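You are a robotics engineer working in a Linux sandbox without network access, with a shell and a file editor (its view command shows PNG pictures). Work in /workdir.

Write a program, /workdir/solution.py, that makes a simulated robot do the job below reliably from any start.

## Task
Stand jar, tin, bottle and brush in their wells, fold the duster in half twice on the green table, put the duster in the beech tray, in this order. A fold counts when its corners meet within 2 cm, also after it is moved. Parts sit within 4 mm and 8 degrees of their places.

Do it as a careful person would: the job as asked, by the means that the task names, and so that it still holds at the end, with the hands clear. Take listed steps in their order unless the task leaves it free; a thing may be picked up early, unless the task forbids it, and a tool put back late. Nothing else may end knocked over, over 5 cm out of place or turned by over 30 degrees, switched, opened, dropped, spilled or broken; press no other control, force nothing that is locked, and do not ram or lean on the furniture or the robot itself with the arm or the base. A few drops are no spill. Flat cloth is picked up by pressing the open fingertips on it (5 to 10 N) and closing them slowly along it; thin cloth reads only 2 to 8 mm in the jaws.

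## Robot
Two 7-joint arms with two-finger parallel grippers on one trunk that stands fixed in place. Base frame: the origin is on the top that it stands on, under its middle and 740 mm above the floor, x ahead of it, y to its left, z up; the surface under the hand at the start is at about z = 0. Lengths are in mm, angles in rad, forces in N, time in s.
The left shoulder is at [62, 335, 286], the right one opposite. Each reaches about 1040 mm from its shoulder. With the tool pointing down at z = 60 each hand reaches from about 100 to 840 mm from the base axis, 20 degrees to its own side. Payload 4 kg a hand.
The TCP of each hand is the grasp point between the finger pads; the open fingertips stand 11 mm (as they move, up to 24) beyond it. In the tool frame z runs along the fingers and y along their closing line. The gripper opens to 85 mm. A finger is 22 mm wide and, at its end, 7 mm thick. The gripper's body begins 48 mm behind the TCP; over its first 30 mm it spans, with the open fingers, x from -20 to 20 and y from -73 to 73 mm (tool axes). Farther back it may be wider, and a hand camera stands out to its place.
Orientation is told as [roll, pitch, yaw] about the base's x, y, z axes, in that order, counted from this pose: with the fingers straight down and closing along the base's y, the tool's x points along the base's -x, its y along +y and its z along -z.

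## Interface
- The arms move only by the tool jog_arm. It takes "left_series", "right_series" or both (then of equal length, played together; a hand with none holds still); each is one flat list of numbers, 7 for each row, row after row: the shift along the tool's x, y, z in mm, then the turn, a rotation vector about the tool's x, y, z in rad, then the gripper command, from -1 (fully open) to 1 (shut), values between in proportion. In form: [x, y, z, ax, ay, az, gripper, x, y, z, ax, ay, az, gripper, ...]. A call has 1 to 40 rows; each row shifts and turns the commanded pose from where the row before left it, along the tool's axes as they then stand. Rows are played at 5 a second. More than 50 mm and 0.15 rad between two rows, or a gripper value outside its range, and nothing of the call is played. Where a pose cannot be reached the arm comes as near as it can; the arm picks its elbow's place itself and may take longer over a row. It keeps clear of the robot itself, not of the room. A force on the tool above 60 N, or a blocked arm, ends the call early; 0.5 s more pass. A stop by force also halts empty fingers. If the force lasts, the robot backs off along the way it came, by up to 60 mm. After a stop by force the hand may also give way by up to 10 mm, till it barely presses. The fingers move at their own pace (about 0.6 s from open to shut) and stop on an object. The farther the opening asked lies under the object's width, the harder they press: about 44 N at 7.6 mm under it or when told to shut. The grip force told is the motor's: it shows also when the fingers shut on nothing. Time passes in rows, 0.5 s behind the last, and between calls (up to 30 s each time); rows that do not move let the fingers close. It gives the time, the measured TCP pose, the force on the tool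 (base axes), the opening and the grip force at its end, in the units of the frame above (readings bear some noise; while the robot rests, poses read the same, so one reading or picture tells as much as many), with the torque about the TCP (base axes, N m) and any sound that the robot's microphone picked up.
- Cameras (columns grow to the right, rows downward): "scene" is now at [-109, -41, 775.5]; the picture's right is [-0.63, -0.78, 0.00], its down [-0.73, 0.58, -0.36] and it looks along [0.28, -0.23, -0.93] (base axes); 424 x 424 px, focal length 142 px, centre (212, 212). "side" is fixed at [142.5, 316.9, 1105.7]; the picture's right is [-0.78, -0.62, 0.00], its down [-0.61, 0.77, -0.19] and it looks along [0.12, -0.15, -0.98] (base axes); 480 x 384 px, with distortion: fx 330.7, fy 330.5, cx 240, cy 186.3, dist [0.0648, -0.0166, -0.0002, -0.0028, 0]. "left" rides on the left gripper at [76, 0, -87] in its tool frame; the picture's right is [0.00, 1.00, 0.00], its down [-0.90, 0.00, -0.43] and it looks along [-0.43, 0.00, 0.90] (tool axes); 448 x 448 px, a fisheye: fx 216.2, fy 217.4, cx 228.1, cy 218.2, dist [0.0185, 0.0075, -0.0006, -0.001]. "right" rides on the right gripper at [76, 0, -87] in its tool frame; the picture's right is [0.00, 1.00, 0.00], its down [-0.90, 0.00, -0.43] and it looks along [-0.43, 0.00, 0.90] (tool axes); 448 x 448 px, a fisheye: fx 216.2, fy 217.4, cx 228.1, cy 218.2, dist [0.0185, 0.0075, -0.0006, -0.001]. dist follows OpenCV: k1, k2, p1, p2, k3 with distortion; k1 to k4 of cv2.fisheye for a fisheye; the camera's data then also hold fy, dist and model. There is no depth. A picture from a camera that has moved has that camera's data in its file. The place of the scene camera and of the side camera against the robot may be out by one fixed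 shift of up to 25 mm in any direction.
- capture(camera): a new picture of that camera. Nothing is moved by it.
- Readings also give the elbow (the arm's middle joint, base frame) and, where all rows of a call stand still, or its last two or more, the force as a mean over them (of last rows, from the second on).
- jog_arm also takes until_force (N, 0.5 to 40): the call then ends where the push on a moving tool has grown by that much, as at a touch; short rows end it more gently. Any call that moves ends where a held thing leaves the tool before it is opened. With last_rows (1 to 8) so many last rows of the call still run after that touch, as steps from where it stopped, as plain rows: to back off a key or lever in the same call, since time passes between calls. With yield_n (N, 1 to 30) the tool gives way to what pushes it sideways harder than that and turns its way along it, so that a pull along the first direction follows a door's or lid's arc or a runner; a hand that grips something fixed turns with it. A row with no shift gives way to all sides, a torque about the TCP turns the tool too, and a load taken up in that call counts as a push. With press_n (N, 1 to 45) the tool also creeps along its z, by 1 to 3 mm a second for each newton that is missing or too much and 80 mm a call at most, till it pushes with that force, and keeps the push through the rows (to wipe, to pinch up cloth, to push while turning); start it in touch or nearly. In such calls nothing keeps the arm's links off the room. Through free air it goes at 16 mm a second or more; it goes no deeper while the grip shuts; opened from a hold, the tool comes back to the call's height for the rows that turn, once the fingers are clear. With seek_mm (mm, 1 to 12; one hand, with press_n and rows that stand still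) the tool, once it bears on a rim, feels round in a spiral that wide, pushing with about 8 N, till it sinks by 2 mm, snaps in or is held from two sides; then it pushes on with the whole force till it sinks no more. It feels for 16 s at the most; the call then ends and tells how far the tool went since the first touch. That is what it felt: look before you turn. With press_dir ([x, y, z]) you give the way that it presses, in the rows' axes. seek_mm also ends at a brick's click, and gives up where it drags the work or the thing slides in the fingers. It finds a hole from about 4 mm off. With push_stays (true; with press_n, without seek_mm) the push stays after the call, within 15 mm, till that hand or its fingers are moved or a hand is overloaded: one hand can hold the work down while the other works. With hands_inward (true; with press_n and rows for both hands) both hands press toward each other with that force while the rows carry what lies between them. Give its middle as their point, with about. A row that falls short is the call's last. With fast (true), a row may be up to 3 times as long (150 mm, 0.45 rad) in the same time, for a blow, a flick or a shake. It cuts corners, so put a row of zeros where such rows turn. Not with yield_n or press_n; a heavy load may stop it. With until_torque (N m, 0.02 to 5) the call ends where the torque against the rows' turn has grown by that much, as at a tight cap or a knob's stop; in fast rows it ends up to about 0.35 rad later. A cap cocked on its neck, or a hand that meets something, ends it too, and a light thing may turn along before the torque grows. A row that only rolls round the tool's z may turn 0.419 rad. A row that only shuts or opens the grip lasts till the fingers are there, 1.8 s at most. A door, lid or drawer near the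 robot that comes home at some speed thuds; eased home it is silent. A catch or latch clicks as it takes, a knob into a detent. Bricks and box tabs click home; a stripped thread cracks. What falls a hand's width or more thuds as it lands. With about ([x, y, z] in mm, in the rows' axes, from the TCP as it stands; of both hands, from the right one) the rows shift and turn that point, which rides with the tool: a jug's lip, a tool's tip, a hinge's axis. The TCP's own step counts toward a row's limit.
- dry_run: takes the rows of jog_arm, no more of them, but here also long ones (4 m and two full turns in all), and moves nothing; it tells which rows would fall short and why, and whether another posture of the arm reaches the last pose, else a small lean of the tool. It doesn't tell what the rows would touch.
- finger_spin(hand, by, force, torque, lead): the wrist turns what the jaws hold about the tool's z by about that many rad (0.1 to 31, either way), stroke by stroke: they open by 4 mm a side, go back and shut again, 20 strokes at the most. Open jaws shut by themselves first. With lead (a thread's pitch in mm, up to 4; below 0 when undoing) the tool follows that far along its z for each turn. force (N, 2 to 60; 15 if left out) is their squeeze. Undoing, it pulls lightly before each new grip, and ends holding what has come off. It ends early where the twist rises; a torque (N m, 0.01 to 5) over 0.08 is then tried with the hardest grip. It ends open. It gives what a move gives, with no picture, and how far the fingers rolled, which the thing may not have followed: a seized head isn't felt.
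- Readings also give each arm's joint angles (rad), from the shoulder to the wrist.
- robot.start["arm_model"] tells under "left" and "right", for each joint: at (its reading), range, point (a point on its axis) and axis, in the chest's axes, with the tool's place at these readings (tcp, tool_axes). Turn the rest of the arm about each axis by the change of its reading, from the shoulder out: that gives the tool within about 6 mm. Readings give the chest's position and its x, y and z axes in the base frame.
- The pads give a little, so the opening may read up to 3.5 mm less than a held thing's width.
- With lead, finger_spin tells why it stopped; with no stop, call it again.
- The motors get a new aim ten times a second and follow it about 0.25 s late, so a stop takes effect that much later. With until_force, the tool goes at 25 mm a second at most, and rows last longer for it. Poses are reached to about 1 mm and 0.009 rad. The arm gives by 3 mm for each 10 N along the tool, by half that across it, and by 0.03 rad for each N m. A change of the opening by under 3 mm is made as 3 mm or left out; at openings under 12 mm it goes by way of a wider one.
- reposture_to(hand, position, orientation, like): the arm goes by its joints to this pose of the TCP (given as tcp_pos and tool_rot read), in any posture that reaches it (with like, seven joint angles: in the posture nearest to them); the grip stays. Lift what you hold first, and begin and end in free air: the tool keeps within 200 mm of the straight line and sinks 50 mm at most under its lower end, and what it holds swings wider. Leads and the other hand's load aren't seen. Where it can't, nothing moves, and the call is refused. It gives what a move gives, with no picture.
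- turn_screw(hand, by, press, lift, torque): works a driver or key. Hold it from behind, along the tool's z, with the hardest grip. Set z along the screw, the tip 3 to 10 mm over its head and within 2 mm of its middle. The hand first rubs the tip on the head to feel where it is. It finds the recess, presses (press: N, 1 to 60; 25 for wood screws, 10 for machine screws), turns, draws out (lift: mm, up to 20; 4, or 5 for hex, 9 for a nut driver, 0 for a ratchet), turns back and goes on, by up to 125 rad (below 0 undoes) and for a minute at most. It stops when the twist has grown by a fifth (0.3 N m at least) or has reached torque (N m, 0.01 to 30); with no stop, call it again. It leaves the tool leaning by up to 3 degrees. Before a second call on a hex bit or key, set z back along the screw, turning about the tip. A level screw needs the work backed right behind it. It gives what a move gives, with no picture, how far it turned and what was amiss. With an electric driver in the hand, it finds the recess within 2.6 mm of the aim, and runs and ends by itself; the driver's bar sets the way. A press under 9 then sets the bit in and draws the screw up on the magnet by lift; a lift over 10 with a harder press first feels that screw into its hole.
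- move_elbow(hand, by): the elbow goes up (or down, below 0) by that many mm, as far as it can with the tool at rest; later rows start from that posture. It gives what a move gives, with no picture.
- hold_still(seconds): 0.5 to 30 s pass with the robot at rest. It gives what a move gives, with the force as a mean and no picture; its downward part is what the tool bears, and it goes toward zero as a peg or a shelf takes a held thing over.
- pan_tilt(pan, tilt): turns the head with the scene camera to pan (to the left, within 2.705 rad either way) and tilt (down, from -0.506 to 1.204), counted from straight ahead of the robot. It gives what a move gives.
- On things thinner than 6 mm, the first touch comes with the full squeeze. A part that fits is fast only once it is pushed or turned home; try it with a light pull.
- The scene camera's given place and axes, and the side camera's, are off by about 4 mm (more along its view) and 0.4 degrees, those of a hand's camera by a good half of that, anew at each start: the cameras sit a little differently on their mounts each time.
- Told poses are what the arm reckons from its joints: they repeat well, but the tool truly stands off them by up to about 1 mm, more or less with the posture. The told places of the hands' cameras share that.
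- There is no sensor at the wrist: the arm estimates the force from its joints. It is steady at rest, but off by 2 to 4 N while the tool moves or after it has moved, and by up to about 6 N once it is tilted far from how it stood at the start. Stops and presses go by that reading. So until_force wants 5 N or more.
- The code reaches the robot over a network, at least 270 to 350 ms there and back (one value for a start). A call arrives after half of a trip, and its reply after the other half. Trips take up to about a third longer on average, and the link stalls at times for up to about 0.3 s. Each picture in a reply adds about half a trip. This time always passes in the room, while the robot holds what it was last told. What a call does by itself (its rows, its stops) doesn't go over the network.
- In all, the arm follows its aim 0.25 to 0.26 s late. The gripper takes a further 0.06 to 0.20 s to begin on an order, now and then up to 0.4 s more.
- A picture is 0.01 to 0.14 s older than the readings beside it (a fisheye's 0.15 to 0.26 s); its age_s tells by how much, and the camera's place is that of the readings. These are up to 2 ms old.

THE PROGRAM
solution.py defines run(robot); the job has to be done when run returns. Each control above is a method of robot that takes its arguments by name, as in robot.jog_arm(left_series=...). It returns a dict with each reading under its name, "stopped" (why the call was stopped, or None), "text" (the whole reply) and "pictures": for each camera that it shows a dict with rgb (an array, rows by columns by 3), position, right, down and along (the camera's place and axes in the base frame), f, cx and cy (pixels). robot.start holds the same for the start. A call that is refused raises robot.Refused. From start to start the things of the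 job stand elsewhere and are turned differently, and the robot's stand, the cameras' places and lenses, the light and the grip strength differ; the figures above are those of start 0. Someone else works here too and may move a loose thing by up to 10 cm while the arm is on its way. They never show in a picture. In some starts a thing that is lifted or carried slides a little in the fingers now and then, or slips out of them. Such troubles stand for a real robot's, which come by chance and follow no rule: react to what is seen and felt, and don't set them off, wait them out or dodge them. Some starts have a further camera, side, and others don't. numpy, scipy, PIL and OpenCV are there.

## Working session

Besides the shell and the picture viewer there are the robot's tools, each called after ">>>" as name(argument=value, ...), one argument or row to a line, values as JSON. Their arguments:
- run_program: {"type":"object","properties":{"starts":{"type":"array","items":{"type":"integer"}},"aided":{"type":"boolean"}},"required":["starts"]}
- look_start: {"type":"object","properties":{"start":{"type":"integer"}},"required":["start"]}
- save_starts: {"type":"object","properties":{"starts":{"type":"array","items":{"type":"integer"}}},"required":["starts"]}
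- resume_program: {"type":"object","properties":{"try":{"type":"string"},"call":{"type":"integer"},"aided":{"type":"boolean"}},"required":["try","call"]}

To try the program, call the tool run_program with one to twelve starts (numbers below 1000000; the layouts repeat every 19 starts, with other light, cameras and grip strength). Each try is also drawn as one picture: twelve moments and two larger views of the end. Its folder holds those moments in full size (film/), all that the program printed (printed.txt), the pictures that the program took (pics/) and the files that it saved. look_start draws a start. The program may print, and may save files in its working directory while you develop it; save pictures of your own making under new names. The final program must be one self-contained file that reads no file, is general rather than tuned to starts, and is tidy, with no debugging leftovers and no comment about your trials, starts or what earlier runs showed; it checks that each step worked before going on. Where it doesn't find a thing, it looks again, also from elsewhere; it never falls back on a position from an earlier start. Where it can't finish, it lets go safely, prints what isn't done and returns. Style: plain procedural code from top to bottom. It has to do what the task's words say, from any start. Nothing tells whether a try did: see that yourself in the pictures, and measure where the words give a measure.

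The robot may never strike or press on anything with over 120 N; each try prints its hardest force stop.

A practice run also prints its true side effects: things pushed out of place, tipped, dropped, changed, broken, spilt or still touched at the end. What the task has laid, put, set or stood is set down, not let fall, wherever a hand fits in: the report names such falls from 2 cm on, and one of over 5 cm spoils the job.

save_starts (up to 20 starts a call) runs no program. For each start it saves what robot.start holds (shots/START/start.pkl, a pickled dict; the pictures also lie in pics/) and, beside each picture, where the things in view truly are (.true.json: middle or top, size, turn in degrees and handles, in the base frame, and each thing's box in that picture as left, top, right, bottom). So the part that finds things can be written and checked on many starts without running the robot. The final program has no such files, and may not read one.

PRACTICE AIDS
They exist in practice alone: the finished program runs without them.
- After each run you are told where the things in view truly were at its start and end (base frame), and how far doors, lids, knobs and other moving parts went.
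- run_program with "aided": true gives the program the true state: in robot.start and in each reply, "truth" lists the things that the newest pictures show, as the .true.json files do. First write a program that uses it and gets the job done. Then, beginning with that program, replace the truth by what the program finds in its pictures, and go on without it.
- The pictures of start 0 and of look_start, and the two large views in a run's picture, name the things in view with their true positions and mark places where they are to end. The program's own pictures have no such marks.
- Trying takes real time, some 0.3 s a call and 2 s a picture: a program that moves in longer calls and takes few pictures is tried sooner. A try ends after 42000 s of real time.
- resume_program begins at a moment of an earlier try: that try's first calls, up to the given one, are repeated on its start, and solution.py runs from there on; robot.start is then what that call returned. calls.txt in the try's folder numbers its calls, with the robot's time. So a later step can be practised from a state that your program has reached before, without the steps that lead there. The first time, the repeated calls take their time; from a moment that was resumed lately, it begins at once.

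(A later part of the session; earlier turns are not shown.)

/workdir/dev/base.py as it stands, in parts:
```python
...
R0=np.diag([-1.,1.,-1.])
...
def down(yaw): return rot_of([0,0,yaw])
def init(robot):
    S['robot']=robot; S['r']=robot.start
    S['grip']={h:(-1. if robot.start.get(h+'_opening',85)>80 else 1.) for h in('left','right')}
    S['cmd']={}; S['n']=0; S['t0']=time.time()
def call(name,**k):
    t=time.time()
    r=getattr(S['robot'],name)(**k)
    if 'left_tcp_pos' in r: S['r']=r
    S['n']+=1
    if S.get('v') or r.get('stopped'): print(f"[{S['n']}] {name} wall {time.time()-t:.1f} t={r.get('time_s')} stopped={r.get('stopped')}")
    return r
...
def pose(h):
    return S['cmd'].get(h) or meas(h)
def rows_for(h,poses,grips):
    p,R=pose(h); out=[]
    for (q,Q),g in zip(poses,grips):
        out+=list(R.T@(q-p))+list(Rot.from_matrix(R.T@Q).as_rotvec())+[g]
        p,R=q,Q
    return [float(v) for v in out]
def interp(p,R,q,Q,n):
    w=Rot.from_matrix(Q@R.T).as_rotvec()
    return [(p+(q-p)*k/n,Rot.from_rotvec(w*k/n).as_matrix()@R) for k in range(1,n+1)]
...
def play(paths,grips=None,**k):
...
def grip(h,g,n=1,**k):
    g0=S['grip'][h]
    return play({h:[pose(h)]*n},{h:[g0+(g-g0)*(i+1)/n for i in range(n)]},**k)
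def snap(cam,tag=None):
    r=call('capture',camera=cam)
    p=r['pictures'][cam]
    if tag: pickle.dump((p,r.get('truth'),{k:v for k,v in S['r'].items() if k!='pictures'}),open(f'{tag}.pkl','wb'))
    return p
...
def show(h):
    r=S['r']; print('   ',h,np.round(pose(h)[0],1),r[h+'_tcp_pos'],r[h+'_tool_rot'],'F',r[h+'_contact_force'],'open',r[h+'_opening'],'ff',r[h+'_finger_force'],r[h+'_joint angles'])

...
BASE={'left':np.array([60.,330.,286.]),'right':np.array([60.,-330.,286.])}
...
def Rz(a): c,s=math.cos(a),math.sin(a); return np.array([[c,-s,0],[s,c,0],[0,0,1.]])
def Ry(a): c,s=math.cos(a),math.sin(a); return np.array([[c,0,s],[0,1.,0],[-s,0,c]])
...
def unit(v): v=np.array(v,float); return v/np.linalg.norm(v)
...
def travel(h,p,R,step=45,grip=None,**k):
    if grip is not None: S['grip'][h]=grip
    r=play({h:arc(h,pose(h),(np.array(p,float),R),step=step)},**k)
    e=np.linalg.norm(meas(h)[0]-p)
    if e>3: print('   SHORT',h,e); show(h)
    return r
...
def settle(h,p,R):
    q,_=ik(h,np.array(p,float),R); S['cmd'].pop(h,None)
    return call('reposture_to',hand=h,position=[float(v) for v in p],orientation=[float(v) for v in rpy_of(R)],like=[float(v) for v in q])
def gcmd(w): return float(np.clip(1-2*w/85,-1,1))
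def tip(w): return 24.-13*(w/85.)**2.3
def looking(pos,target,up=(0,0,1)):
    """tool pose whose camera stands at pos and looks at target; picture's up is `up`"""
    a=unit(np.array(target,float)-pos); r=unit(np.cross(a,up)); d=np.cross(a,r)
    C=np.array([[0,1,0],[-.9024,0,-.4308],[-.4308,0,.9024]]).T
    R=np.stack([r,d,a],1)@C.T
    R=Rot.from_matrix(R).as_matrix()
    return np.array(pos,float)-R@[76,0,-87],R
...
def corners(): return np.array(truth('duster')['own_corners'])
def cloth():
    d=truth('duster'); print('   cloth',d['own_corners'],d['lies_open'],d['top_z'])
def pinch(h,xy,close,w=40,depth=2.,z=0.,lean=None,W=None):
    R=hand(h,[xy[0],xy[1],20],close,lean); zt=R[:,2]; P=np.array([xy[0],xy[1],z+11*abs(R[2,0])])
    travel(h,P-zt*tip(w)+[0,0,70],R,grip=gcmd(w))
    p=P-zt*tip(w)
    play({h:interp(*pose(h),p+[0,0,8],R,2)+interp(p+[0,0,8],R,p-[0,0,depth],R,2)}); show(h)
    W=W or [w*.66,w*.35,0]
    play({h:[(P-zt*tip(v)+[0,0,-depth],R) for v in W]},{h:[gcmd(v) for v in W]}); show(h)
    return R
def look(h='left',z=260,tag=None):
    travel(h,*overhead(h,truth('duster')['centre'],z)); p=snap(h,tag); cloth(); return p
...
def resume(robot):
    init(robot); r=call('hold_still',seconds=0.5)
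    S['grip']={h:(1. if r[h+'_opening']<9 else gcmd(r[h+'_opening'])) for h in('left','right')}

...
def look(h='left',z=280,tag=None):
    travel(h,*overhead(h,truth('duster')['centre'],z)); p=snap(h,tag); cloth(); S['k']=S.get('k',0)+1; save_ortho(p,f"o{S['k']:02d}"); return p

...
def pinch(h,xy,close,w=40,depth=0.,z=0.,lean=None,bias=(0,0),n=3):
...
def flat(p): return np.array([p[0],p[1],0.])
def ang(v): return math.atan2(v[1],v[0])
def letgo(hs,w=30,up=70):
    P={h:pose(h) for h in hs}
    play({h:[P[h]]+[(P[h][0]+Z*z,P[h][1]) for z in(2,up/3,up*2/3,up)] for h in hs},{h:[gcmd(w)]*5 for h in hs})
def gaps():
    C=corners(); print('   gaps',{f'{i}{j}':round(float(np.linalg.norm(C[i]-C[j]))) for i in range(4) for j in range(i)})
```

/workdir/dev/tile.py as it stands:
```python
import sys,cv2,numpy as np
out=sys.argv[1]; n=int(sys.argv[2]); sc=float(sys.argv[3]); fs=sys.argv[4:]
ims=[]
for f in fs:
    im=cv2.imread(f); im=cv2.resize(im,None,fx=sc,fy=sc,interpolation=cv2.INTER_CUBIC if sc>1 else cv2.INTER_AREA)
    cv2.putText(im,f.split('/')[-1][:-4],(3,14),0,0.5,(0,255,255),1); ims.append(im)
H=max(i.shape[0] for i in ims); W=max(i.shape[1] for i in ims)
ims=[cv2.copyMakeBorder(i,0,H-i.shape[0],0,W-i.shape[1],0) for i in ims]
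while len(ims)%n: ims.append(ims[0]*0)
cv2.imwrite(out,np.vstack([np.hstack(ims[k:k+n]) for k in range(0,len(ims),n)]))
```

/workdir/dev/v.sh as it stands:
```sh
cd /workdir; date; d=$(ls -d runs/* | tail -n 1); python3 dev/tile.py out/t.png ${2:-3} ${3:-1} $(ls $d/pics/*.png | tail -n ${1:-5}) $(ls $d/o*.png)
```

>>> resume_program(
  try="015_start9",
  call=102,
  aided=true,
)

```text
start 9: the program ran to its end; ended at 241 s after 14 calls; force stops 0; side effects: none; picture: runs/018_start9/film.png
truly, at the start (base frame, mm): oak holder middle [246.0, 18.0, 14.0], turned 58.0 degrees; beeswax jar middle [361.0, -27.0, 35.0], turned 114.0 degrees; polish tin middle [276.0, -83.0, 43.0], turned -30.0 degrees; oil bottle middle [410.0, -137.0, 15.0], turned -135.0 degrees; stubby brush middle [435.0, -33.0, 53.0], turned -133.0 degrees; duster middle [639.0, 600.0, 24.0], its own corners [[613.0, 649.0, 6.0], [717.0, 640.0, 4.0], [720.0, 562.0, 1.0], [525.0, 562.0, 11.0]], 20% lying open; green table top [230.0, 209.0, 0.0], turned 45.0 degrees; beech tray top [736.0, 378.0, 4.0], turned 44.0 degrees; polish board middle [371.0, -46.0, 4.0], turned 45.0 degrees; beech tray middle [736.0, 378.0, 13.0], turned 44.0 degrees
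truly, at the end (base frame, mm): oak holder middle [246.0, 18.0, 14.0], turned 58.0 degrees; beeswax jar middle [361.0, -27.0, 35.0], turned 114.0 degrees; polish tin middle [276.0, -83.0, 43.0], turned -30.0 degrees; oil bottle middle [410.0, -137.0, 15.0], turned -135.0 degrees; stubby brush middle [435.0, -33.0, 53.0], turned -133.0 degrees; duster middle [571.0, 207.0, 6.0], its own corners [[470.0, 208.0, 1.0], [463.0, 191.0, 3.0], [469.0, 181.0, 3.0], [479.0, 158.0, 1.0]], 28% lying open; green table top [230.0, 209.0, 0.0], turned 45.0 degrees; beech tray top [768.0, 381.0, 4.0], turned 42.0 degrees; polish board middle [371.0, -46.0, 4.0], turned 45.0 degrees; beech tray middle [768.0, 381.0, 13.0], turned 42.0 degrees
[ 0.72586939 -0.68783256  0.        ]
    left [514.4 167.1  18.3] [513.2, 166.7, 23.4] [-0.002, -0.002, 2.384] F [-0.8, 0.0, 8.3] open 46.8 ff 1.6 [0.0, 0.869, -0.559, 1.71, 0.635, 0.752, -0.12]
    left [514.4 167.1  21.5] [513.6, 165.8, 26.2] [-0.003, 0.004, 2.377] F [1.1, -1.7, 5.6] open 2.5 ff 34.3 [-0.002, 0.862, -0.56, 1.716, 0.635, 0.75, -0.115]
['time_s: 227.1', "left joints allow a turn about the tool's z of: [3.665, -4.189]"]
   cloth [[564.0, 315.0, 1.0], [370.0, 106.0, 3.0], [376.0, 98.0, 1.0], [569.0, 312.0, 1.0]] 0.44 45.0
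   cloth [[412.0, 146.0, 34.0], [380.0, 101.0, 37.0], [400.0, 100.0, 28.0], [423.0, 118.0, 18.0]] 0.11 204.0
   cloth [[472.0, 211.0, 1.0], [465.0, 195.0, 2.0], [470.0, 184.0, 3.0], [479.0, 161.0, 1.0]] 0.26 48.0
   cloth [[470.0, 208.0, 1.0], [463.0, 191.0, 3.0], [469.0, 181.0, 3.0], [479.0, 158.0, 1.0]] 0.28 22.0
   gaps {'10': 18, '20': 27, '21': 12, '30': 51, '31': 37, '32': 25}
   cloth [[470.0, 208.0, 1.0], [463.0, 191.0, 3.0], [469.0, 181.0, 3.0], [479.0, 158.0, 1.0]] 0.28 22.0
```

```bash
sh /workdir/dev/v.sh 5 3 0.8
```

```text
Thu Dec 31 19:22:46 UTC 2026
```

View /workdir/out/t.png

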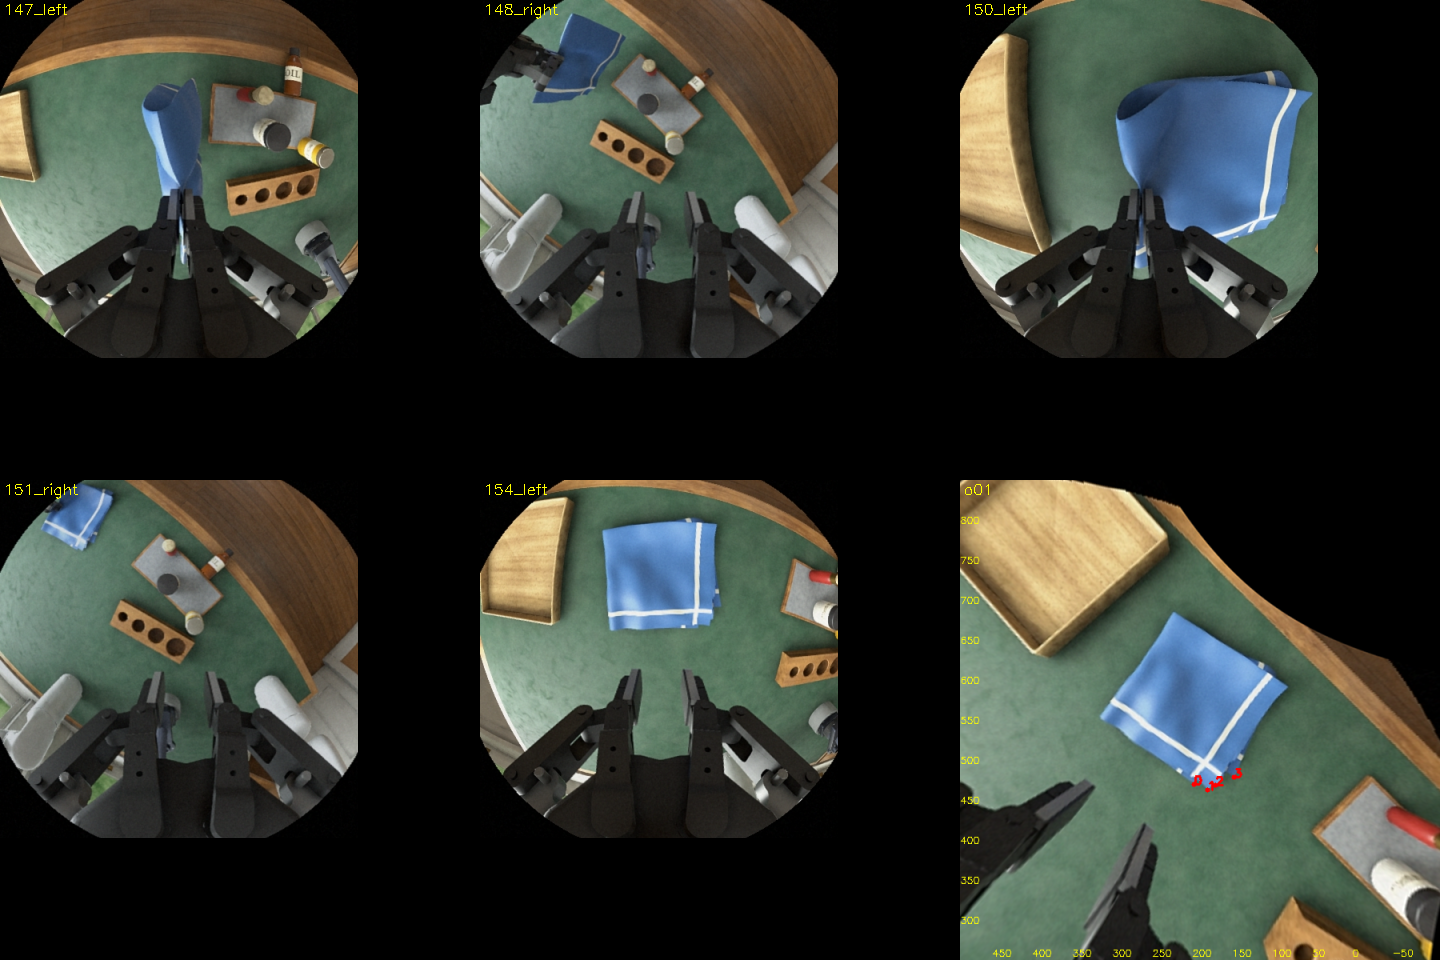

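```bash
cd /workdir && cat >> dev/base.py <<'EOF'
def slide(hs,offs,step=25,**k):
    P0={h:pose(h) for h in hs}; paths={h:[] for h in hs}; cur=np.zeros(3)
    for o in offs:
        m=max(1,math.ceil(np.linalg.norm(o-cur)/step))
        for j in range(1,m+1):
            for h in hs: paths[h].append((P0[h][0]+cur+(o-cur)*j/m,P0[h][1]))
        cur=np.array(o,float)
    return play(paths,**k)
EOF
cat > dev/e16.py <<'EOF'
def run(robot):
    resume(robot)
    snap('left'); C=corners()
    e=unit(flat(C[0]-C[1])); n=np.array([e[1],-e[0],0]); print(n)
    c=flat(C.mean(0))
    pinch('left',(c+n*18)[:2],ang(e),w=40,depth=2.5,lean=-.25); cloth()
    pinch('right',(c+n*138)[:2],ang(e),w=40,depth=2.5,lean=.25); cloth()
    t=list(BASE)
    slide(t,[Z*60,-e*40+Z*140,-e*100+Z*180]); cloth(); snap('left'); snap('right')
    slide(t,[e*(s+100)+Z*(z-180) for s,z in((-70,155),(0,125),(50,70),(90,25),(100,14))],step=20); cloth(); snap('left'); snap('right')
    letgo(list(t)); cloth(); gaps()
    travel('right',[300,-60,330],down(np.pi))
    look(z=180)
EOF
cat dev/base.py dev/e16.py > solution.py
```

```text
(no output)
```

>>> resume_program(
  try="015_start9",
  call=102,
  aided=true,
)

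```text
start 9: the program ran to its end; ended at 259 s after 18 calls; force stops 0; side effects: none; picture: runs/019_start9/film.png
truly, at the start (base frame, mm): oak holder middle [246.0, 18.0, 14.0], turned 58.0 degrees; beeswax jar middle [361.0, -27.0, 35.0], turned 114.0 degrees; polish tin middle [276.0, -83.0, 43.0], turned -30.0 degrees; oil bottle middle [410.0, -137.0, 15.0], turned -135.0 degrees; stubby brush middle [435.0, -33.0, 53.0], turned -133.0 degrees; duster middle [639.0, 600.0, 24.0], its own corners [[613.0, 649.0, 6.0], [717.0, 640.0, 4.0], [720.0, 562.0, 1.0], [525.0, 562.0, 11.0]], 20% lying open; green table top [230.0, 209.0, 0.0], turned 45.0 degrees; beech tray top [736.0, 378.0, 4.0], turned 44.0 degrees; polish board middle [371.0, -46.0, 4.0], turned 45.0 degrees; beech tray middle [736.0, 378.0, 13.0], turned 44.0 degrees
truly, at the end (base frame, mm): oak holder middle [246.0, 18.0, 14.0], turned 58.0 degrees; beeswax jar middle [361.0, -27.0, 35.0], turned 114.0 degrees; polish tin middle [276.0, -83.0, 43.0], turned -30.0 degrees; oil bottle middle [410.0, -137.0, 15.0], turned -135.0 degrees; stubby brush middle [435.0, -33.0, 53.0], turned -133.0 degrees; duster middle [541.0, 186.0, 5.0], its own corners [[446.0, 210.0, 1.0], [432.0, 189.0, 6.0], [438.0, 187.0, 2.0], [437.0, 192.0, 1.0]], 27% lying open; green table top [230.0, 209.0, 0.0], turned 45.0 degrees; beech tray top [768.0, 381.0, 4.0], turned 42.0 degrees; polish board middle [371.0, -46.0, 4.0], turned 45.0 degrees; beech tray middle [768.0, 381.0, 13.0], turned 42.0 degrees
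30.7', "left joints allow a turn about the tool's z of: [3.665, -4.712]"]
   cloth [[541.0, 326.0, 3.0], [356.0, 126.0, 3.0], [363.0, 118.0, 1.0], [545.0, 321.0, 1.0]] 0.47 23.0
    right [562.8 121.2  21.3] [564.0, 122.3, 25.8] [0.001, -0.251, 2.384] F [-0.7, -0.5, 7.3] open 40.9 ff 0.9 [0.639, 1.208, 0.068, 0.717, -0.321, 1.285, -1.267]
    right [563.2 120.8  23.5] [564.4, 122.5, 27.4] [-0.005, -0.247, 2.386] F [-1.5, 0.5, 6.7] open 5.3 ff 4.2 [0.641, 1.199, 0.068, 0.73, -0.321, 1.274, -1.265]
['time_s: 242.1', "right joints allow a turn about the tool's z of: [1.92, -4.712]"]
   cloth [[552.0, 320.0, 3.0], [367.0, 112.0, 5.0], [374.0, 107.0, 1.0], [554.0, 317.0, 1.0]] 0.45 23.0
   cloth [[402.0, 168.0, 47.0], [392.0, 148.0, 43.0], [399.0, 146.0, 40.0], [397.0, 156.0, 39.0]] 0.07 199.0
   RESYNC left [ 35.17525668  36.75914783 -55.22465833] ['right hand out of reach, approached as far as the arm can: row 10 (row 10: joint 4 at its end (1 is at the shoulder); short by 10.0 mm and 0.0 rad)', "left joints allow a turn about the tool's z of: [3.491, -4.712]", "right joints allow a turn about the tool's z of: [1.571, -4.363]"]
   RESYNC right [ 39.72688009  41.41284967 -61.62465833] ['right hand out of reach, approached as far as the arm can: row 10 (row 10: joint 4 at its end (1 is at the shoulder); short by 10.0 mm and 0.0 rad)', "left joints allow a turn about the tool's z of: [3.491, -4.712]", "right joints allow a turn about the tool's z of: [1.571, -4.363]"]
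   cloth [[440.0, 207.0, 1.0], [425.0, 180.0, 8.0], [434.0, 184.0, 2.0], [433.0, 188.0, 1.0]] 0.18 91.0
   RESYNC left [ 0.3 -0.6 22.9] ['right hand out of reach, approached as far as the arm can: row 4 (row 4: joint 4 at its end (1 is at the shoulder); short by 24.0 mm and 0.0 rad)', "left joints allow a turn about the tool's z of: [3.491, -4.712]", "right joints allow a turn about the tool's z of: [1.571, -4.363]"]
   RESYNC right [ 1.8  1.4 47.5] ['right hand out of reach, approached as far as the arm can: row 4 (row 4: joint 4 at its end (1 is at the shoulder); short by 24.0 mm and 0.0 rad)', "left joints allow a turn about the tool's z of: [3.491, -4.712]", "right joints allow a turn about the tool's z of: [1.571, -4.363]"]
   cloth [[446.0, 210.0, 1.0], [432.0, 189.0, 6.0], [438.0, 187.0, 2.0], [437.0, 192.0, 1.0]] 0.27 22.0
   gaps {'10': 26, '20': 24, '21': 7, '30': 20, '31': 8, '32': 5}
   cloth [[446.0, 210.0, 1.0], [432.0, 189.0, 6.0], [438.0, 187.0, 2.0], [437.0, 192.0, 1.0]] 0.27 22.0
```

```bash
sh /workdir/dev/v.sh 5 3 0.8
```

```text
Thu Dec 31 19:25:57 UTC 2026
```

View /workdir/out/t.png

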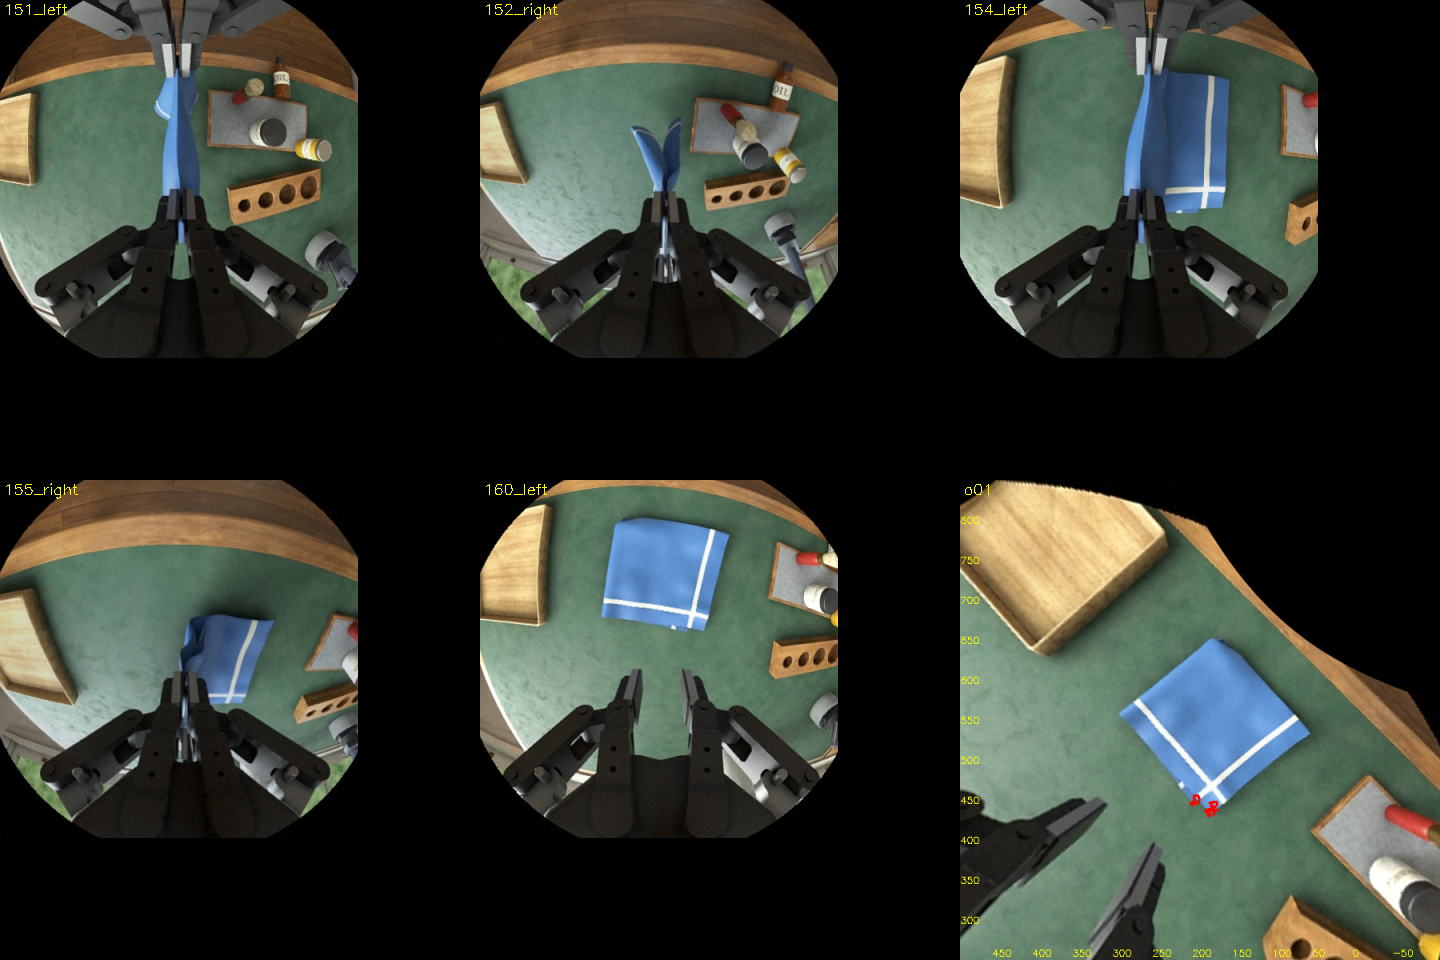

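```bash
cd /workdir && cat > dev/e16.py <<'EOF'
def run(robot):
    resume(robot)
    snap('left'); C=corners()
    e=unit(flat(C[0]-C[1])); n=np.array([e[1],-e[0],0]); print(n)
    c=flat(C.mean(0))-e*2
    pinch('left',(c+n*18)[:2],ang(e),w=40,depth=2.5,lean=-.4); cloth()
    pinch('right',(c+n*130)[:2],ang(e),w=40,depth=2.5,lean=.05); cloth()
    t=list(BASE)
    slide(t,[Z*60,-e*40+Z*140,-e*125+Z*165]); cloth(); snap('left'); snap('right')
    slide(t,[e*(s+125)+Z*(z-165) for s,z in((-95,135),(-50,105),(0,50),(35,18))],step=20); cloth(); gaps()
    slide(t,[e*45-Z*6],step=15); cloth(); gaps(); snap('left'); snap('right')
    letgo(list(t)); cloth(); gaps()
    travel('right',[300,-60,330],down(np.pi))
    look(z=180)
EOF
cat dev/base.py dev/e16.py > solution.py
```

```text
(no output)
```

>>> resume_program(
  try="015_start9",
  call=102,
  aided=true,
)

```text
start 9: the program ran to its end; ended at 264 s after 19 calls; force stops 0; side effects: none; picture: runs/020_start9/film.png
truly, at the start (base frame, mm): oak holder middle [246.0, 18.0, 14.0], turned 58.0 degrees; beeswax jar middle [361.0, -27.0, 35.0], turned 114.0 degrees; polish tin middle [276.0, -83.0, 43.0], turned -30.0 degrees; oil bottle middle [410.0, -137.0, 15.0], turned -135.0 degrees; stubby brush middle [435.0, -33.0, 53.0], turned -133.0 degrees; duster middle [639.0, 600.0, 24.0], its own corners [[613.0, 649.0, 6.0], [717.0, 640.0, 4.0], [720.0, 562.0, 1.0], [525.0, 562.0, 11.0]], 20% lying open; green table top [230.0, 209.0, 0.0], turned 45.0 degrees; beech tray top [736.0, 378.0, 4.0], turned 44.0 degrees; polish board middle [371.0, -46.0, 4.0], turned 45.0 degrees; beech tray middle [736.0, 378.0, 13.0], turned 44.0 degrees
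truly, at the end (base frame, mm): oak holder middle [246.0, 18.0, 14.0], turned 58.0 degrees; beeswax jar middle [361.0, -27.0, 35.0], turned 114.0 degrees; polish tin middle [276.0, -83.0, 43.0], turned -30.0 degrees; oil bottle middle [410.0, -137.0, 15.0], turned -135.0 degrees; stubby brush middle [435.0, -33.0, 53.0], turned -133.0 degrees; duster middle [519.0, 166.0, 4.0], its own corners [[413.0, 181.0, 1.0], [419.0, 150.0, 10.0], [422.0, 149.0, 4.0], [409.0, 169.0, 3.0]], 28% lying open; green table top [230.0, 209.0, 0.0], turned 45.0 degrees; beech tray top [768.0, 381.0, 4.0], turned 42.0 degrees; polish board middle [371.0, -46.0, 4.0], turned 45.0 degrees; beech tray middle [768.0, 381.0, 13.0], turned 42.0 degrees
8, 8.5] open 4.0 ff 7.3 [-0.063, 0.688, -0.283, 2.224, 0.637, -0.094, -0.005]
['time_s: 231.4', "left joints allow a turn about the tool's z of: [3.84, -5.236]"]
   cloth [[544.0, 325.0, 2.0], [358.0, 130.0, 4.0], [365.0, 122.0, 1.0], [549.0, 321.0, 1.0]] 0.47 21.0
    right [557.1 123.9  19.4] [558.0, 124.9, 24.3] [-0.004, -0.049, 2.384] F [-2.1, 0.7, 9.7] open 40.9 ff 0.9 [0.756, 1.155, 0.119, 0.817, -0.171, 1.18, -1.4]
    right [557.2 123.8  21.7] [557.8, 125.9, 26.2] [-0.002, -0.045, 2.386] F [-0.6, 1.2, 7.4] open 7.1 ff 5.0 [0.759, 1.154, 0.12, 0.812, -0.169, 1.187, -1.401]
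['time_s: 243.0', "right joints allow a turn about the tool's z of: [1.92, -4.887]"]
   cloth [[552.0, 319.0, 2.0], [368.0, 113.0, 4.0], [375.0, 107.0, 1.0], [556.0, 316.0, 1.0]] 0.44 19.0
   cloth [[370.0, 127.0, 23.0], [374.0, 81.0, 26.0], [389.0, 91.0, 25.0], [362.0, 115.0, 22.0]] 0.1 178.0
   cloth [[398.0, 159.0, 1.0], [403.0, 123.0, 9.0], [406.0, 122.0, 3.0], [393.0, 144.0, 3.0]] 0.26 31.0
   gaps {'10': 37, '20': 38, '21': 7, '30': 16, '31': 24, '32': 26}
   RESYNC left [ 9.48685412  8.99644361 -2.11093438] ['right hand out of reach, approached as far as the arm can: row 3 (row 3: joint 4 at its end (1 is at the shoulder); short by 10.0 mm and 0.0 rad)', "left joints allow a turn about the tool's z of: [3.491, -5.061]", "right joints allow a turn about the tool's z of: [1.571, -4.538]"]
   RESYNC right [14.99613555 14.69594549 -5.61017702] ['right hand out of reach, approached as far as the arm can: row 3 (row 3: joint 4 at its end (1 is at the shoulder); short by 10.0 mm and 0.0 rad)', "left joints allow a turn about the tool's z of: [3.491, -5.061]", "right joints allow a turn about the tool's z of: [1.571, -4.538]"]
   cloth [[413.0, 181.0, 1.0], [420.0, 150.0, 10.0], [422.0, 149.0, 4.0], [409.0, 169.0, 3.0]] 0.25 31.0
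   gaps {'10': 33, '20': 33, '21': 6, '30': 13, '31': 23, '32': 24}
   RESYNC right [ 1.4  1.6 28.2] ['right hand out of reach, approached as far as the arm can: row 5 (row 5: joint 4 at its end (1 is at the shoulder); short by 24.0 mm and 0.0 rad)', "left joints allow a turn about the tool's z of: [3.491, -4.712]", "right joints allow a turn about the tool's z of: [1.571, -4.538]"]
   cloth [[413.0, 181.0, 1.0], [419.0, 150.0, 10.0], [422.0, 149.0, 4.0], [409.0, 169.0, 3.0]] 0.28 21.0
   gaps {'10': 33, '20': 33, '21': 7, '30': 13, '31': 23, '32': 24}
   cloth [[413.0, 181.0, 1.0], [419.0, 150.0, 10.0], [422.0, 149.0, 4.0], [409.0, 169.0, 3.0]] 0.28 21.0
```

```bash
sh /workdir/dev/v.sh 5 3 0.8; cd /workdir;  d=$(ls -d runs/* | tail -n 1); head -n 4 $d/printed.txt; tail -n 1 $d/calls.txt
```

```text
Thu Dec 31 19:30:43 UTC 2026
[ 0.72586939 -0.68783256  0.        ]
    left [479.4 197.5  21.8] [478.9, 197.0, 26.6] [0.0, 0.396, 2.381] F [0.6, 1.7, 9.4] open 40.9 ff 1.4 [-0.054, 0.691, -0.274, 2.222, 0.632, -0.094, -0.009]
    left [478.8 198.1  23.9] [479.5, 197.3, 28.4] [-0.002, 0.402, 2.375] F [2.5, -0.8, 8.5] open 4.0 ff 7.3 [-0.063, 0.688, -0.283, 2.224, 0.637, -0.094, -0.005]
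['time_s: 231.4', "left joints allow a turn about the tool's z of: [3.84, -5.236]"]
121 264.1 s capture
```

View /workdir/out/t.png

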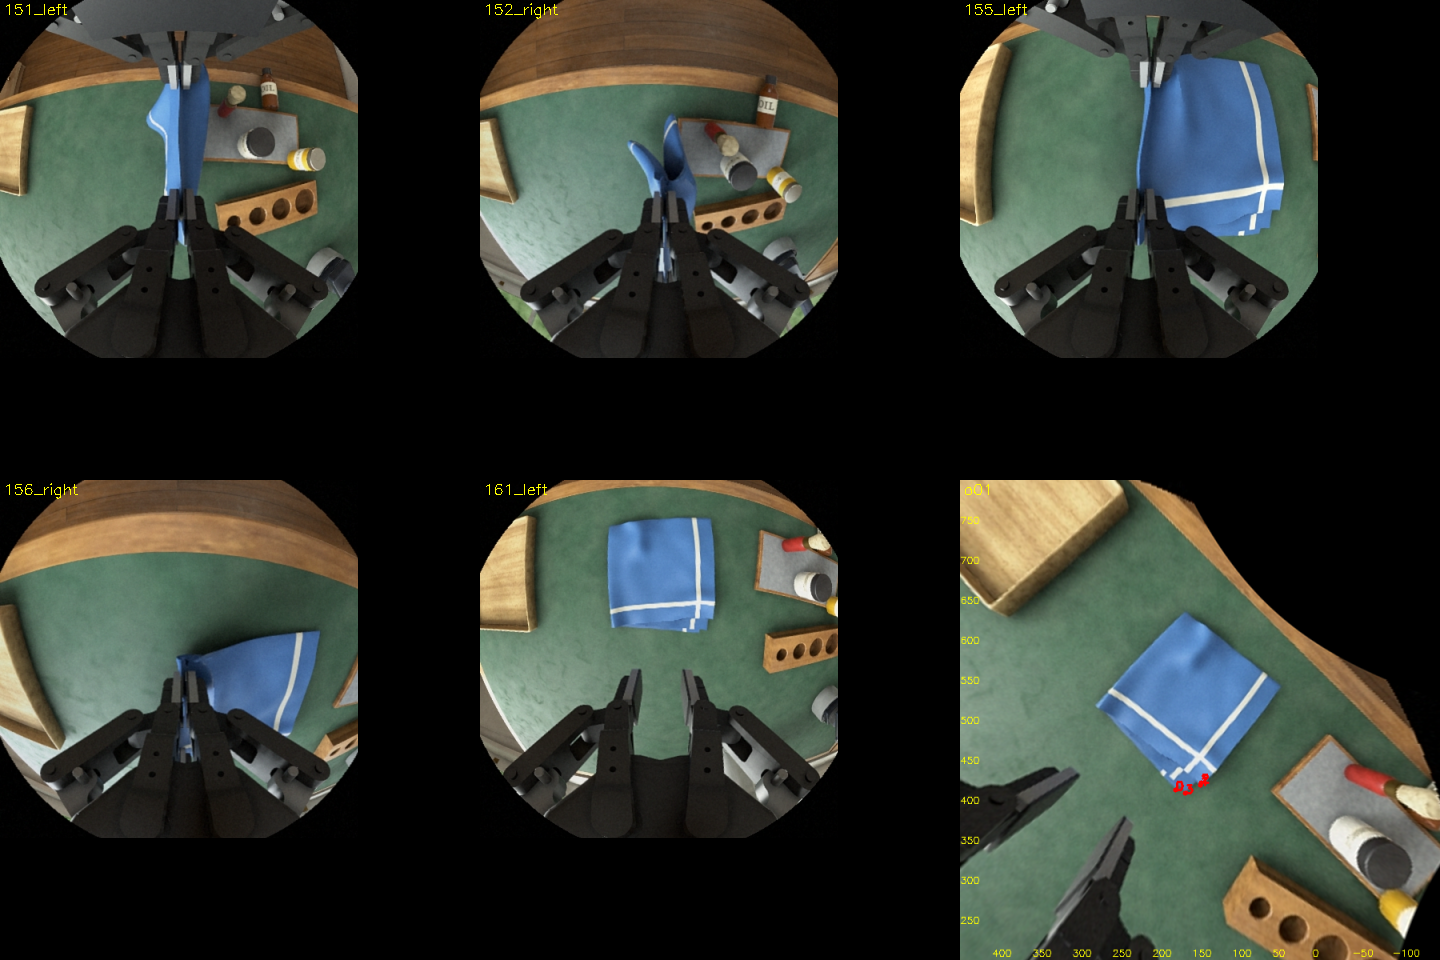

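```bash
cd /workdir && cat > dev/e17.py <<'EOF'
def tool(P,x,lean,ext=24):
    """fingertips at P, camera side along horizontal x, wrist leaning toward x by lean"""
    R=Rz(ang(x))@Ry(lean)@Rz(np.pi)@R0
    return np.array(P,float)-R[:,2]*ext,R
def pinch2(h,P,x,lean,w=40,depth=2.5,bias=np.zeros(3)):
    P=flat(P)+Z*11*abs(math.sin(lean))
    travel(h,*tool(P+Z*70,x,lean,tip(w)),grip=gcmd(w))
    a=tool(P+Z*10,x,lean,tip(w)); b=tool(P-Z*depth,x,lean,tip(w))
    play({h:interp(*pose(h),*a,2)+interp(*a,*b,2)}); show(h)
    W=[w*.7,w*.4,0,0]
    play({h:[tool(P-Z*depth*(.4+.6*v/w)+bias*(1-v/w),x,lean,tip(v)) for v in W]},{h:[gcmd(v) for v in W]}); show(h)
def run(robot):
    resume(robot)
    snap('left'); C=corners()
    e=unit(flat(C[0]-C[1])); n=np.array([e[1],-e[0],0]); print(n)
    travel('right',[400,-500,330],down(np.pi))
    INS=60
    a=flat(C[0]+C[3])/2+n*INS-e*13; b=flat(C[1]+C[2])/2+n*INS+e*13
    pinch2('left',a,e,.45,w=36); cloth()
    path=[]
    for s in np.linspace(0,1,21)[1:]:
        th=np.pi*s
        path.append(tool((a+b)/2+(a-b)/2*math.cos(th)+Z*(115*math.sin(th)+5+12*s),e,.45-1.25*min(1,s*1.2)))
    play({'left':path[:16]}); cloth(); snap('left')
    play({'left':path[16:]}); cloth(); gaps(); snap('left'); snap('scene'); show('left')
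    p,R=pose('left')
    play({'left':[(p,R),(p-e*10,R),(p-e*25+Z*10,R),(p-e*40+Z*40,R),(p-e*40+Z*80,R)]},{'left':[gcmd(30)]*5}); cloth(); gaps()
    look(z=180)
EOF
cat dev/base.py dev/e17.py > solution.py
```

```text
(no output)
```

>>> resume_program(
  try="015_start9",
  call=102,
  aided=true,
)

```text
start 9: the program ran to its end; ended at 245 s after 14 calls; force stops 0; side effects: none; picture: runs/021_start9/film.png
truly, at the start (base frame, mm): oak holder middle [246.0, 18.0, 14.0], turned 58.0 degrees; beeswax jar middle [361.0, -27.0, 35.0], turned 114.0 degrees; polish tin middle [276.0, -83.0, 43.0], turned -30.0 degrees; oil bottle middle [410.0, -137.0, 15.0], turned -135.0 degrees; stubby brush middle [435.0, -33.0, 53.0], turned -133.0 degrees; duster middle [639.0, 600.0, 24.0], its own corners [[613.0, 649.0, 6.0], [717.0, 640.0, 4.0], [720.0, 562.0, 1.0], [525.0, 562.0, 11.0]], 20% lying open; green table top [230.0, 209.0, 0.0], turned 45.0 degrees; beech tray top [736.0, 378.0, 4.0], turned 44.0 degrees; polish board middle [371.0, -46.0, 4.0], turned 45.0 degrees; beech tray middle [736.0, 378.0, 13.0], turned 44.0 degrees
truly, at the end (base frame, mm): oak holder middle [246.0, 18.0, 14.0], turned 58.0 degrees; beeswax jar middle [361.0, -29.0, 35.0], turned 112.0 degrees; polish tin middle [276.0, -83.0, 43.0], turned -31.0 degrees; oil bottle middle [411.0, -137.0, 15.0], turned -135.0 degrees; stubby brush middle [435.0, -33.0, 53.0], turned -133.0 degrees; duster middle [462.0, 123.0, 8.0], its own corners [[388.0, 115.0, 16.0], [357.0, 105.0, 3.0], [364.0, 100.0, 1.0], [458.0, 279.0, 2.0]], 32% lying open; green table top [230.0, 209.0, 0.0], turned 45.0 degrees; beech tray top [768.0, 381.0, 4.0], turned 42.0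 degrees; polish board middle [371.0, -46.0, 4.0], turned 45.0 degrees
[ 0.72586939 -0.68783256  0.        ]
    left [615.3 283.8  22.3] [615.5, 281.3, 26.5] [-0.002, -0.454, -2.33] F [-1.0, -1.4, 7.0] open 36.9 ff 0.2 [-0.209, 1.162, -0.34, 0.967, -0.005, 1.365, -0.791]
    left [615.8 284.4  25.4] [615.6, 282.4, 27.9] [0.003, -0.451, -2.335] F [0.0, -1.8, 2.5] open 2.5 ff 35.4 [-0.211, 1.157, -0.34, 0.972, -0.005, 1.363, -0.785]
   cloth [[591.0, 320.0, 4.0], [358.0, 105.0, 3.0], [365.0, 98.0, 1.0], [587.0, 320.0, 1.0]] 0.47 21.0
   cloth [[443.0, 135.0, 78.0], [357.0, 105.0, 4.0], [365.0, 98.0, 1.0], [476.0, 287.0, 2.0]] 0.33 100.0
   cloth [[408.0, 112.0, 38.0], [357.0, 106.0, 9.0], [364.0, 100.0, 1.0], [460.0, 279.0, 2.0]] 0.32 39.0
   gaps {'10': 59, '20': 59, '21': 12, '30': 179, '31': 201, '32': 203}
    left [399.7  53.2  33.7] [399.1, 53.3, 40.2] [0.012, 0.782, -2.323] F [1.3, 1.4, 16.5] open 2.5 ff 34.7 [1.246, 0.916, 0.131, 1.773, 0.775, 0.958, -2.581]
   cloth [[388.0, 115.0, 16.0], [357.0, 105.0, 3.0], [364.0, 100.0, 1.0], [458.0, 279.0, 2.0]] 0.32 49.0
   gaps {'10': 35, '20': 32, '21': 9, '30': 179, '31': 201, '32': 202}
   cloth [[388.0, 115.0, 16.0], [357.0, 105.0, 3.0], [364.0, 100.0, 1.0], [458.0, 279.0, 2.0]] 0.32 49.0
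```

```bash
sh /workdir/dev/v.sh 4 3 0.8; cd /workdir;  d=$(ls -d runs/* | tail -n 1); tail -n 1 $d/calls.txt
```

```text
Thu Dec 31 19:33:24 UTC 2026
116 244.7 s capture
```

View /workdir/out/t.png

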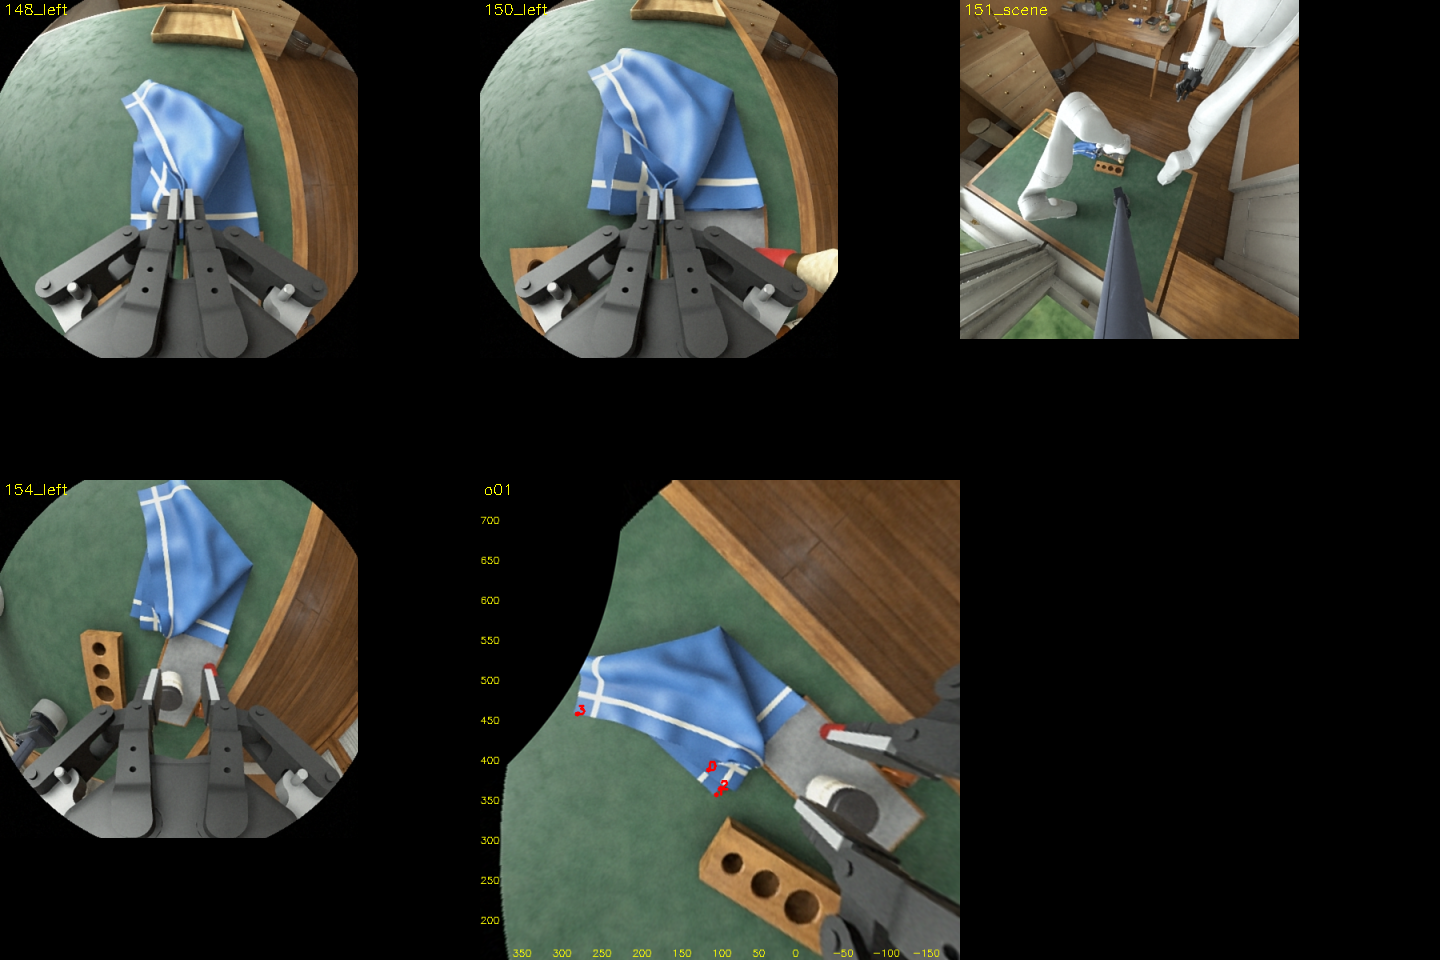

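```bash
cd /workdir && mkdir -p src && cat > src/a_geometry.py <<'EOF'
"""Stand four things in their wells, fold the duster twice and lay it in the tray.

Lengths are in mm, angles in rad, places in the robot's base frame.
A pose is a pair: the TCP and the matrix of the tool's axes.
"""
import math

import cv2
import numpy as np
from scipy import ndimage
from scipy.optimize import least_squares, minimize
from scipy.spatial.transform import Rotation

HANDS = ("left", "right")
OTHER = {"left": "right", "right": "left"}
SIDE = {"left": 1, "right": -1}
UP = np.array([0.0, 0.0, 1.0])
TOOL_DOWN = np.diag([-1.0, 1.0, -1.0])

# The robot: shoulders, the lengths of upper arm, forearm and hand, the head's mast.
SHOULDER = {"left": np.array([60.0, 330.0, 286.0]), "right": np.array([60.0, -330.0, 286.0])}
UPPER_ARM, FOREARM, HAND = 420.8, 314.3, 309.5
MAST = np.array([-100.0, 0.0, 0.0])
CAMERA_AT = np.array([76.0, 0.0, -87.0])

# What the program knows while it runs: the robot's state and the things that it has found.
arm = {}
scene = {}


class Trouble(Exception):
    """A step did not work."""


# ---------------------------------------------------------------- geometry

def norm(v):
    return np.linalg.norm(v, axis=-1)


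def unit(v):
    v = np.asarray(v, float)
    return v / (norm(v)[..., None] + 1e-12)


def at_height(p, z=0.0):
    """The points p, set to the height z."""
    p = np.asarray(p, float)
    return np.concatenate([p[..., :2], np.zeros_like(p[..., :1]) + np.asarray(z)[..., None]], -1)


def heading(angle):
    """The level unit vector at this angle from the base's x."""
    return np.stack([np.cos(angle), np.sin(angle), np.zeros_like(angle, float)], -1)


def angle_of(v):
    return np.arctan2(v[..., 1], v[..., 0])


def across(v):
    """v turned a quarter turn to the left."""
    return np.cross(UP, v)


def wrap(angle):
    return (angle + np.pi) % (2 * np.pi) - np.pi


def turn(vector):
    """The matrices of these rotation vectors."""
    vector = np.asarray(vector, float)
    return Rotation.from_rotvec(vector.reshape(-1, 3)).as_matrix().reshape(vector.shape + (3,))


def turn_between(a, b):
    """The rotation vector, in a's axes, that takes the axes a to the axes b."""
    return Rotation.from_matrix(a.T @ b).as_rotvec()


def tool_axes(facing, lean=(0.0, 0.0, 0.0)):
    """Tool axes with the camera toward the angle `facing` and the wrist leaning along the level vector `lean`."""
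    x = heading(np.asarray(facing, float))
    upright = np.stack([x, -across(x), np.zeros_like(x) - UP], -1)
    return turn(across(np.asarray(lean, float))) @ upright


def tip_length(opening):
    """How far the fingertips stand beyond the TCP."""
    return 24.0 - 13.0 * (opening / 85.0) ** 2.3


def tip_pose(tips, axes, opening=0.0):
    """The pose that brings the point between the fingertips to `tips`."""
    return tips - axes[..., 2] * tip_length(opening), axes


def box_distance(points, box):
    """The level distance of points from a box (middle, angle, length, width); below 0 inside."""
    middle, angle, length, width = box
    offset = np.asarray(points)[..., :2] - middle[:2]
    along = np.abs(offset @ heading(angle)[:2]) - length / 2
    beside = np.abs(offset @ across(heading(angle))[:2]) - width / 2
    return np.hypot(np.maximum(along, 0), np.maximum(beside, 0)) + np.minimum(np.maximum(along, beside), 0)
EOF
cat > dev/e18.py <<'EOF'
def run(robot):
    init(robot)
    def camlook(h,pos,target,up=(0,0,1)):
        p,R=looking(np.array(pos,float),target,up); settle(h,p,R); show(h); return snap(h)
    settle('left',[450,150,250],down(np.pi))
    for k,(yaw,w) in enumerate(((np.pi,85),(np.pi,40),(np.pi/2,40),(np.pi/2,85))):
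        travel('left',[450,150,250],down(yaw),grip=gcmd(w)); grip('left',gcmd(w),3)
        if k==0: camlook('right',[450,-130,350],[450,150,350],up=(0,0,-1))
        snap('right',f'g{k}'); show('left')
    # self-collision limits
    travel('left',[450,200,150],down(-np.pi/2),grip=1)
    settle('right',[450,-200,150],down(np.pi/2))
    for yl,yr in((-1,1),(-1,-1),(1,-1),(2,2)):
        travel('left',[450,200,150],down(yl*np.pi/2)); travel('right',[450,-200,150],down(yr*np.pi/2))
        P={h:[(np.array([450,s*(d/2),150.]),pose(h)[1]) for d in range(300,90,-10)] for h,s in(('left',1),('right',-1))}
        r=call('dry_run',**{h+'_series':rows_for(h,P[h],[1]*21) for h in P}); print(yl,yr,r['text'][:600]); print({k:v for k,v in r.items() if k!='text'})
EOF
cat dev/base.py dev/e18.py > solution.py
```

```text
(no output)
```

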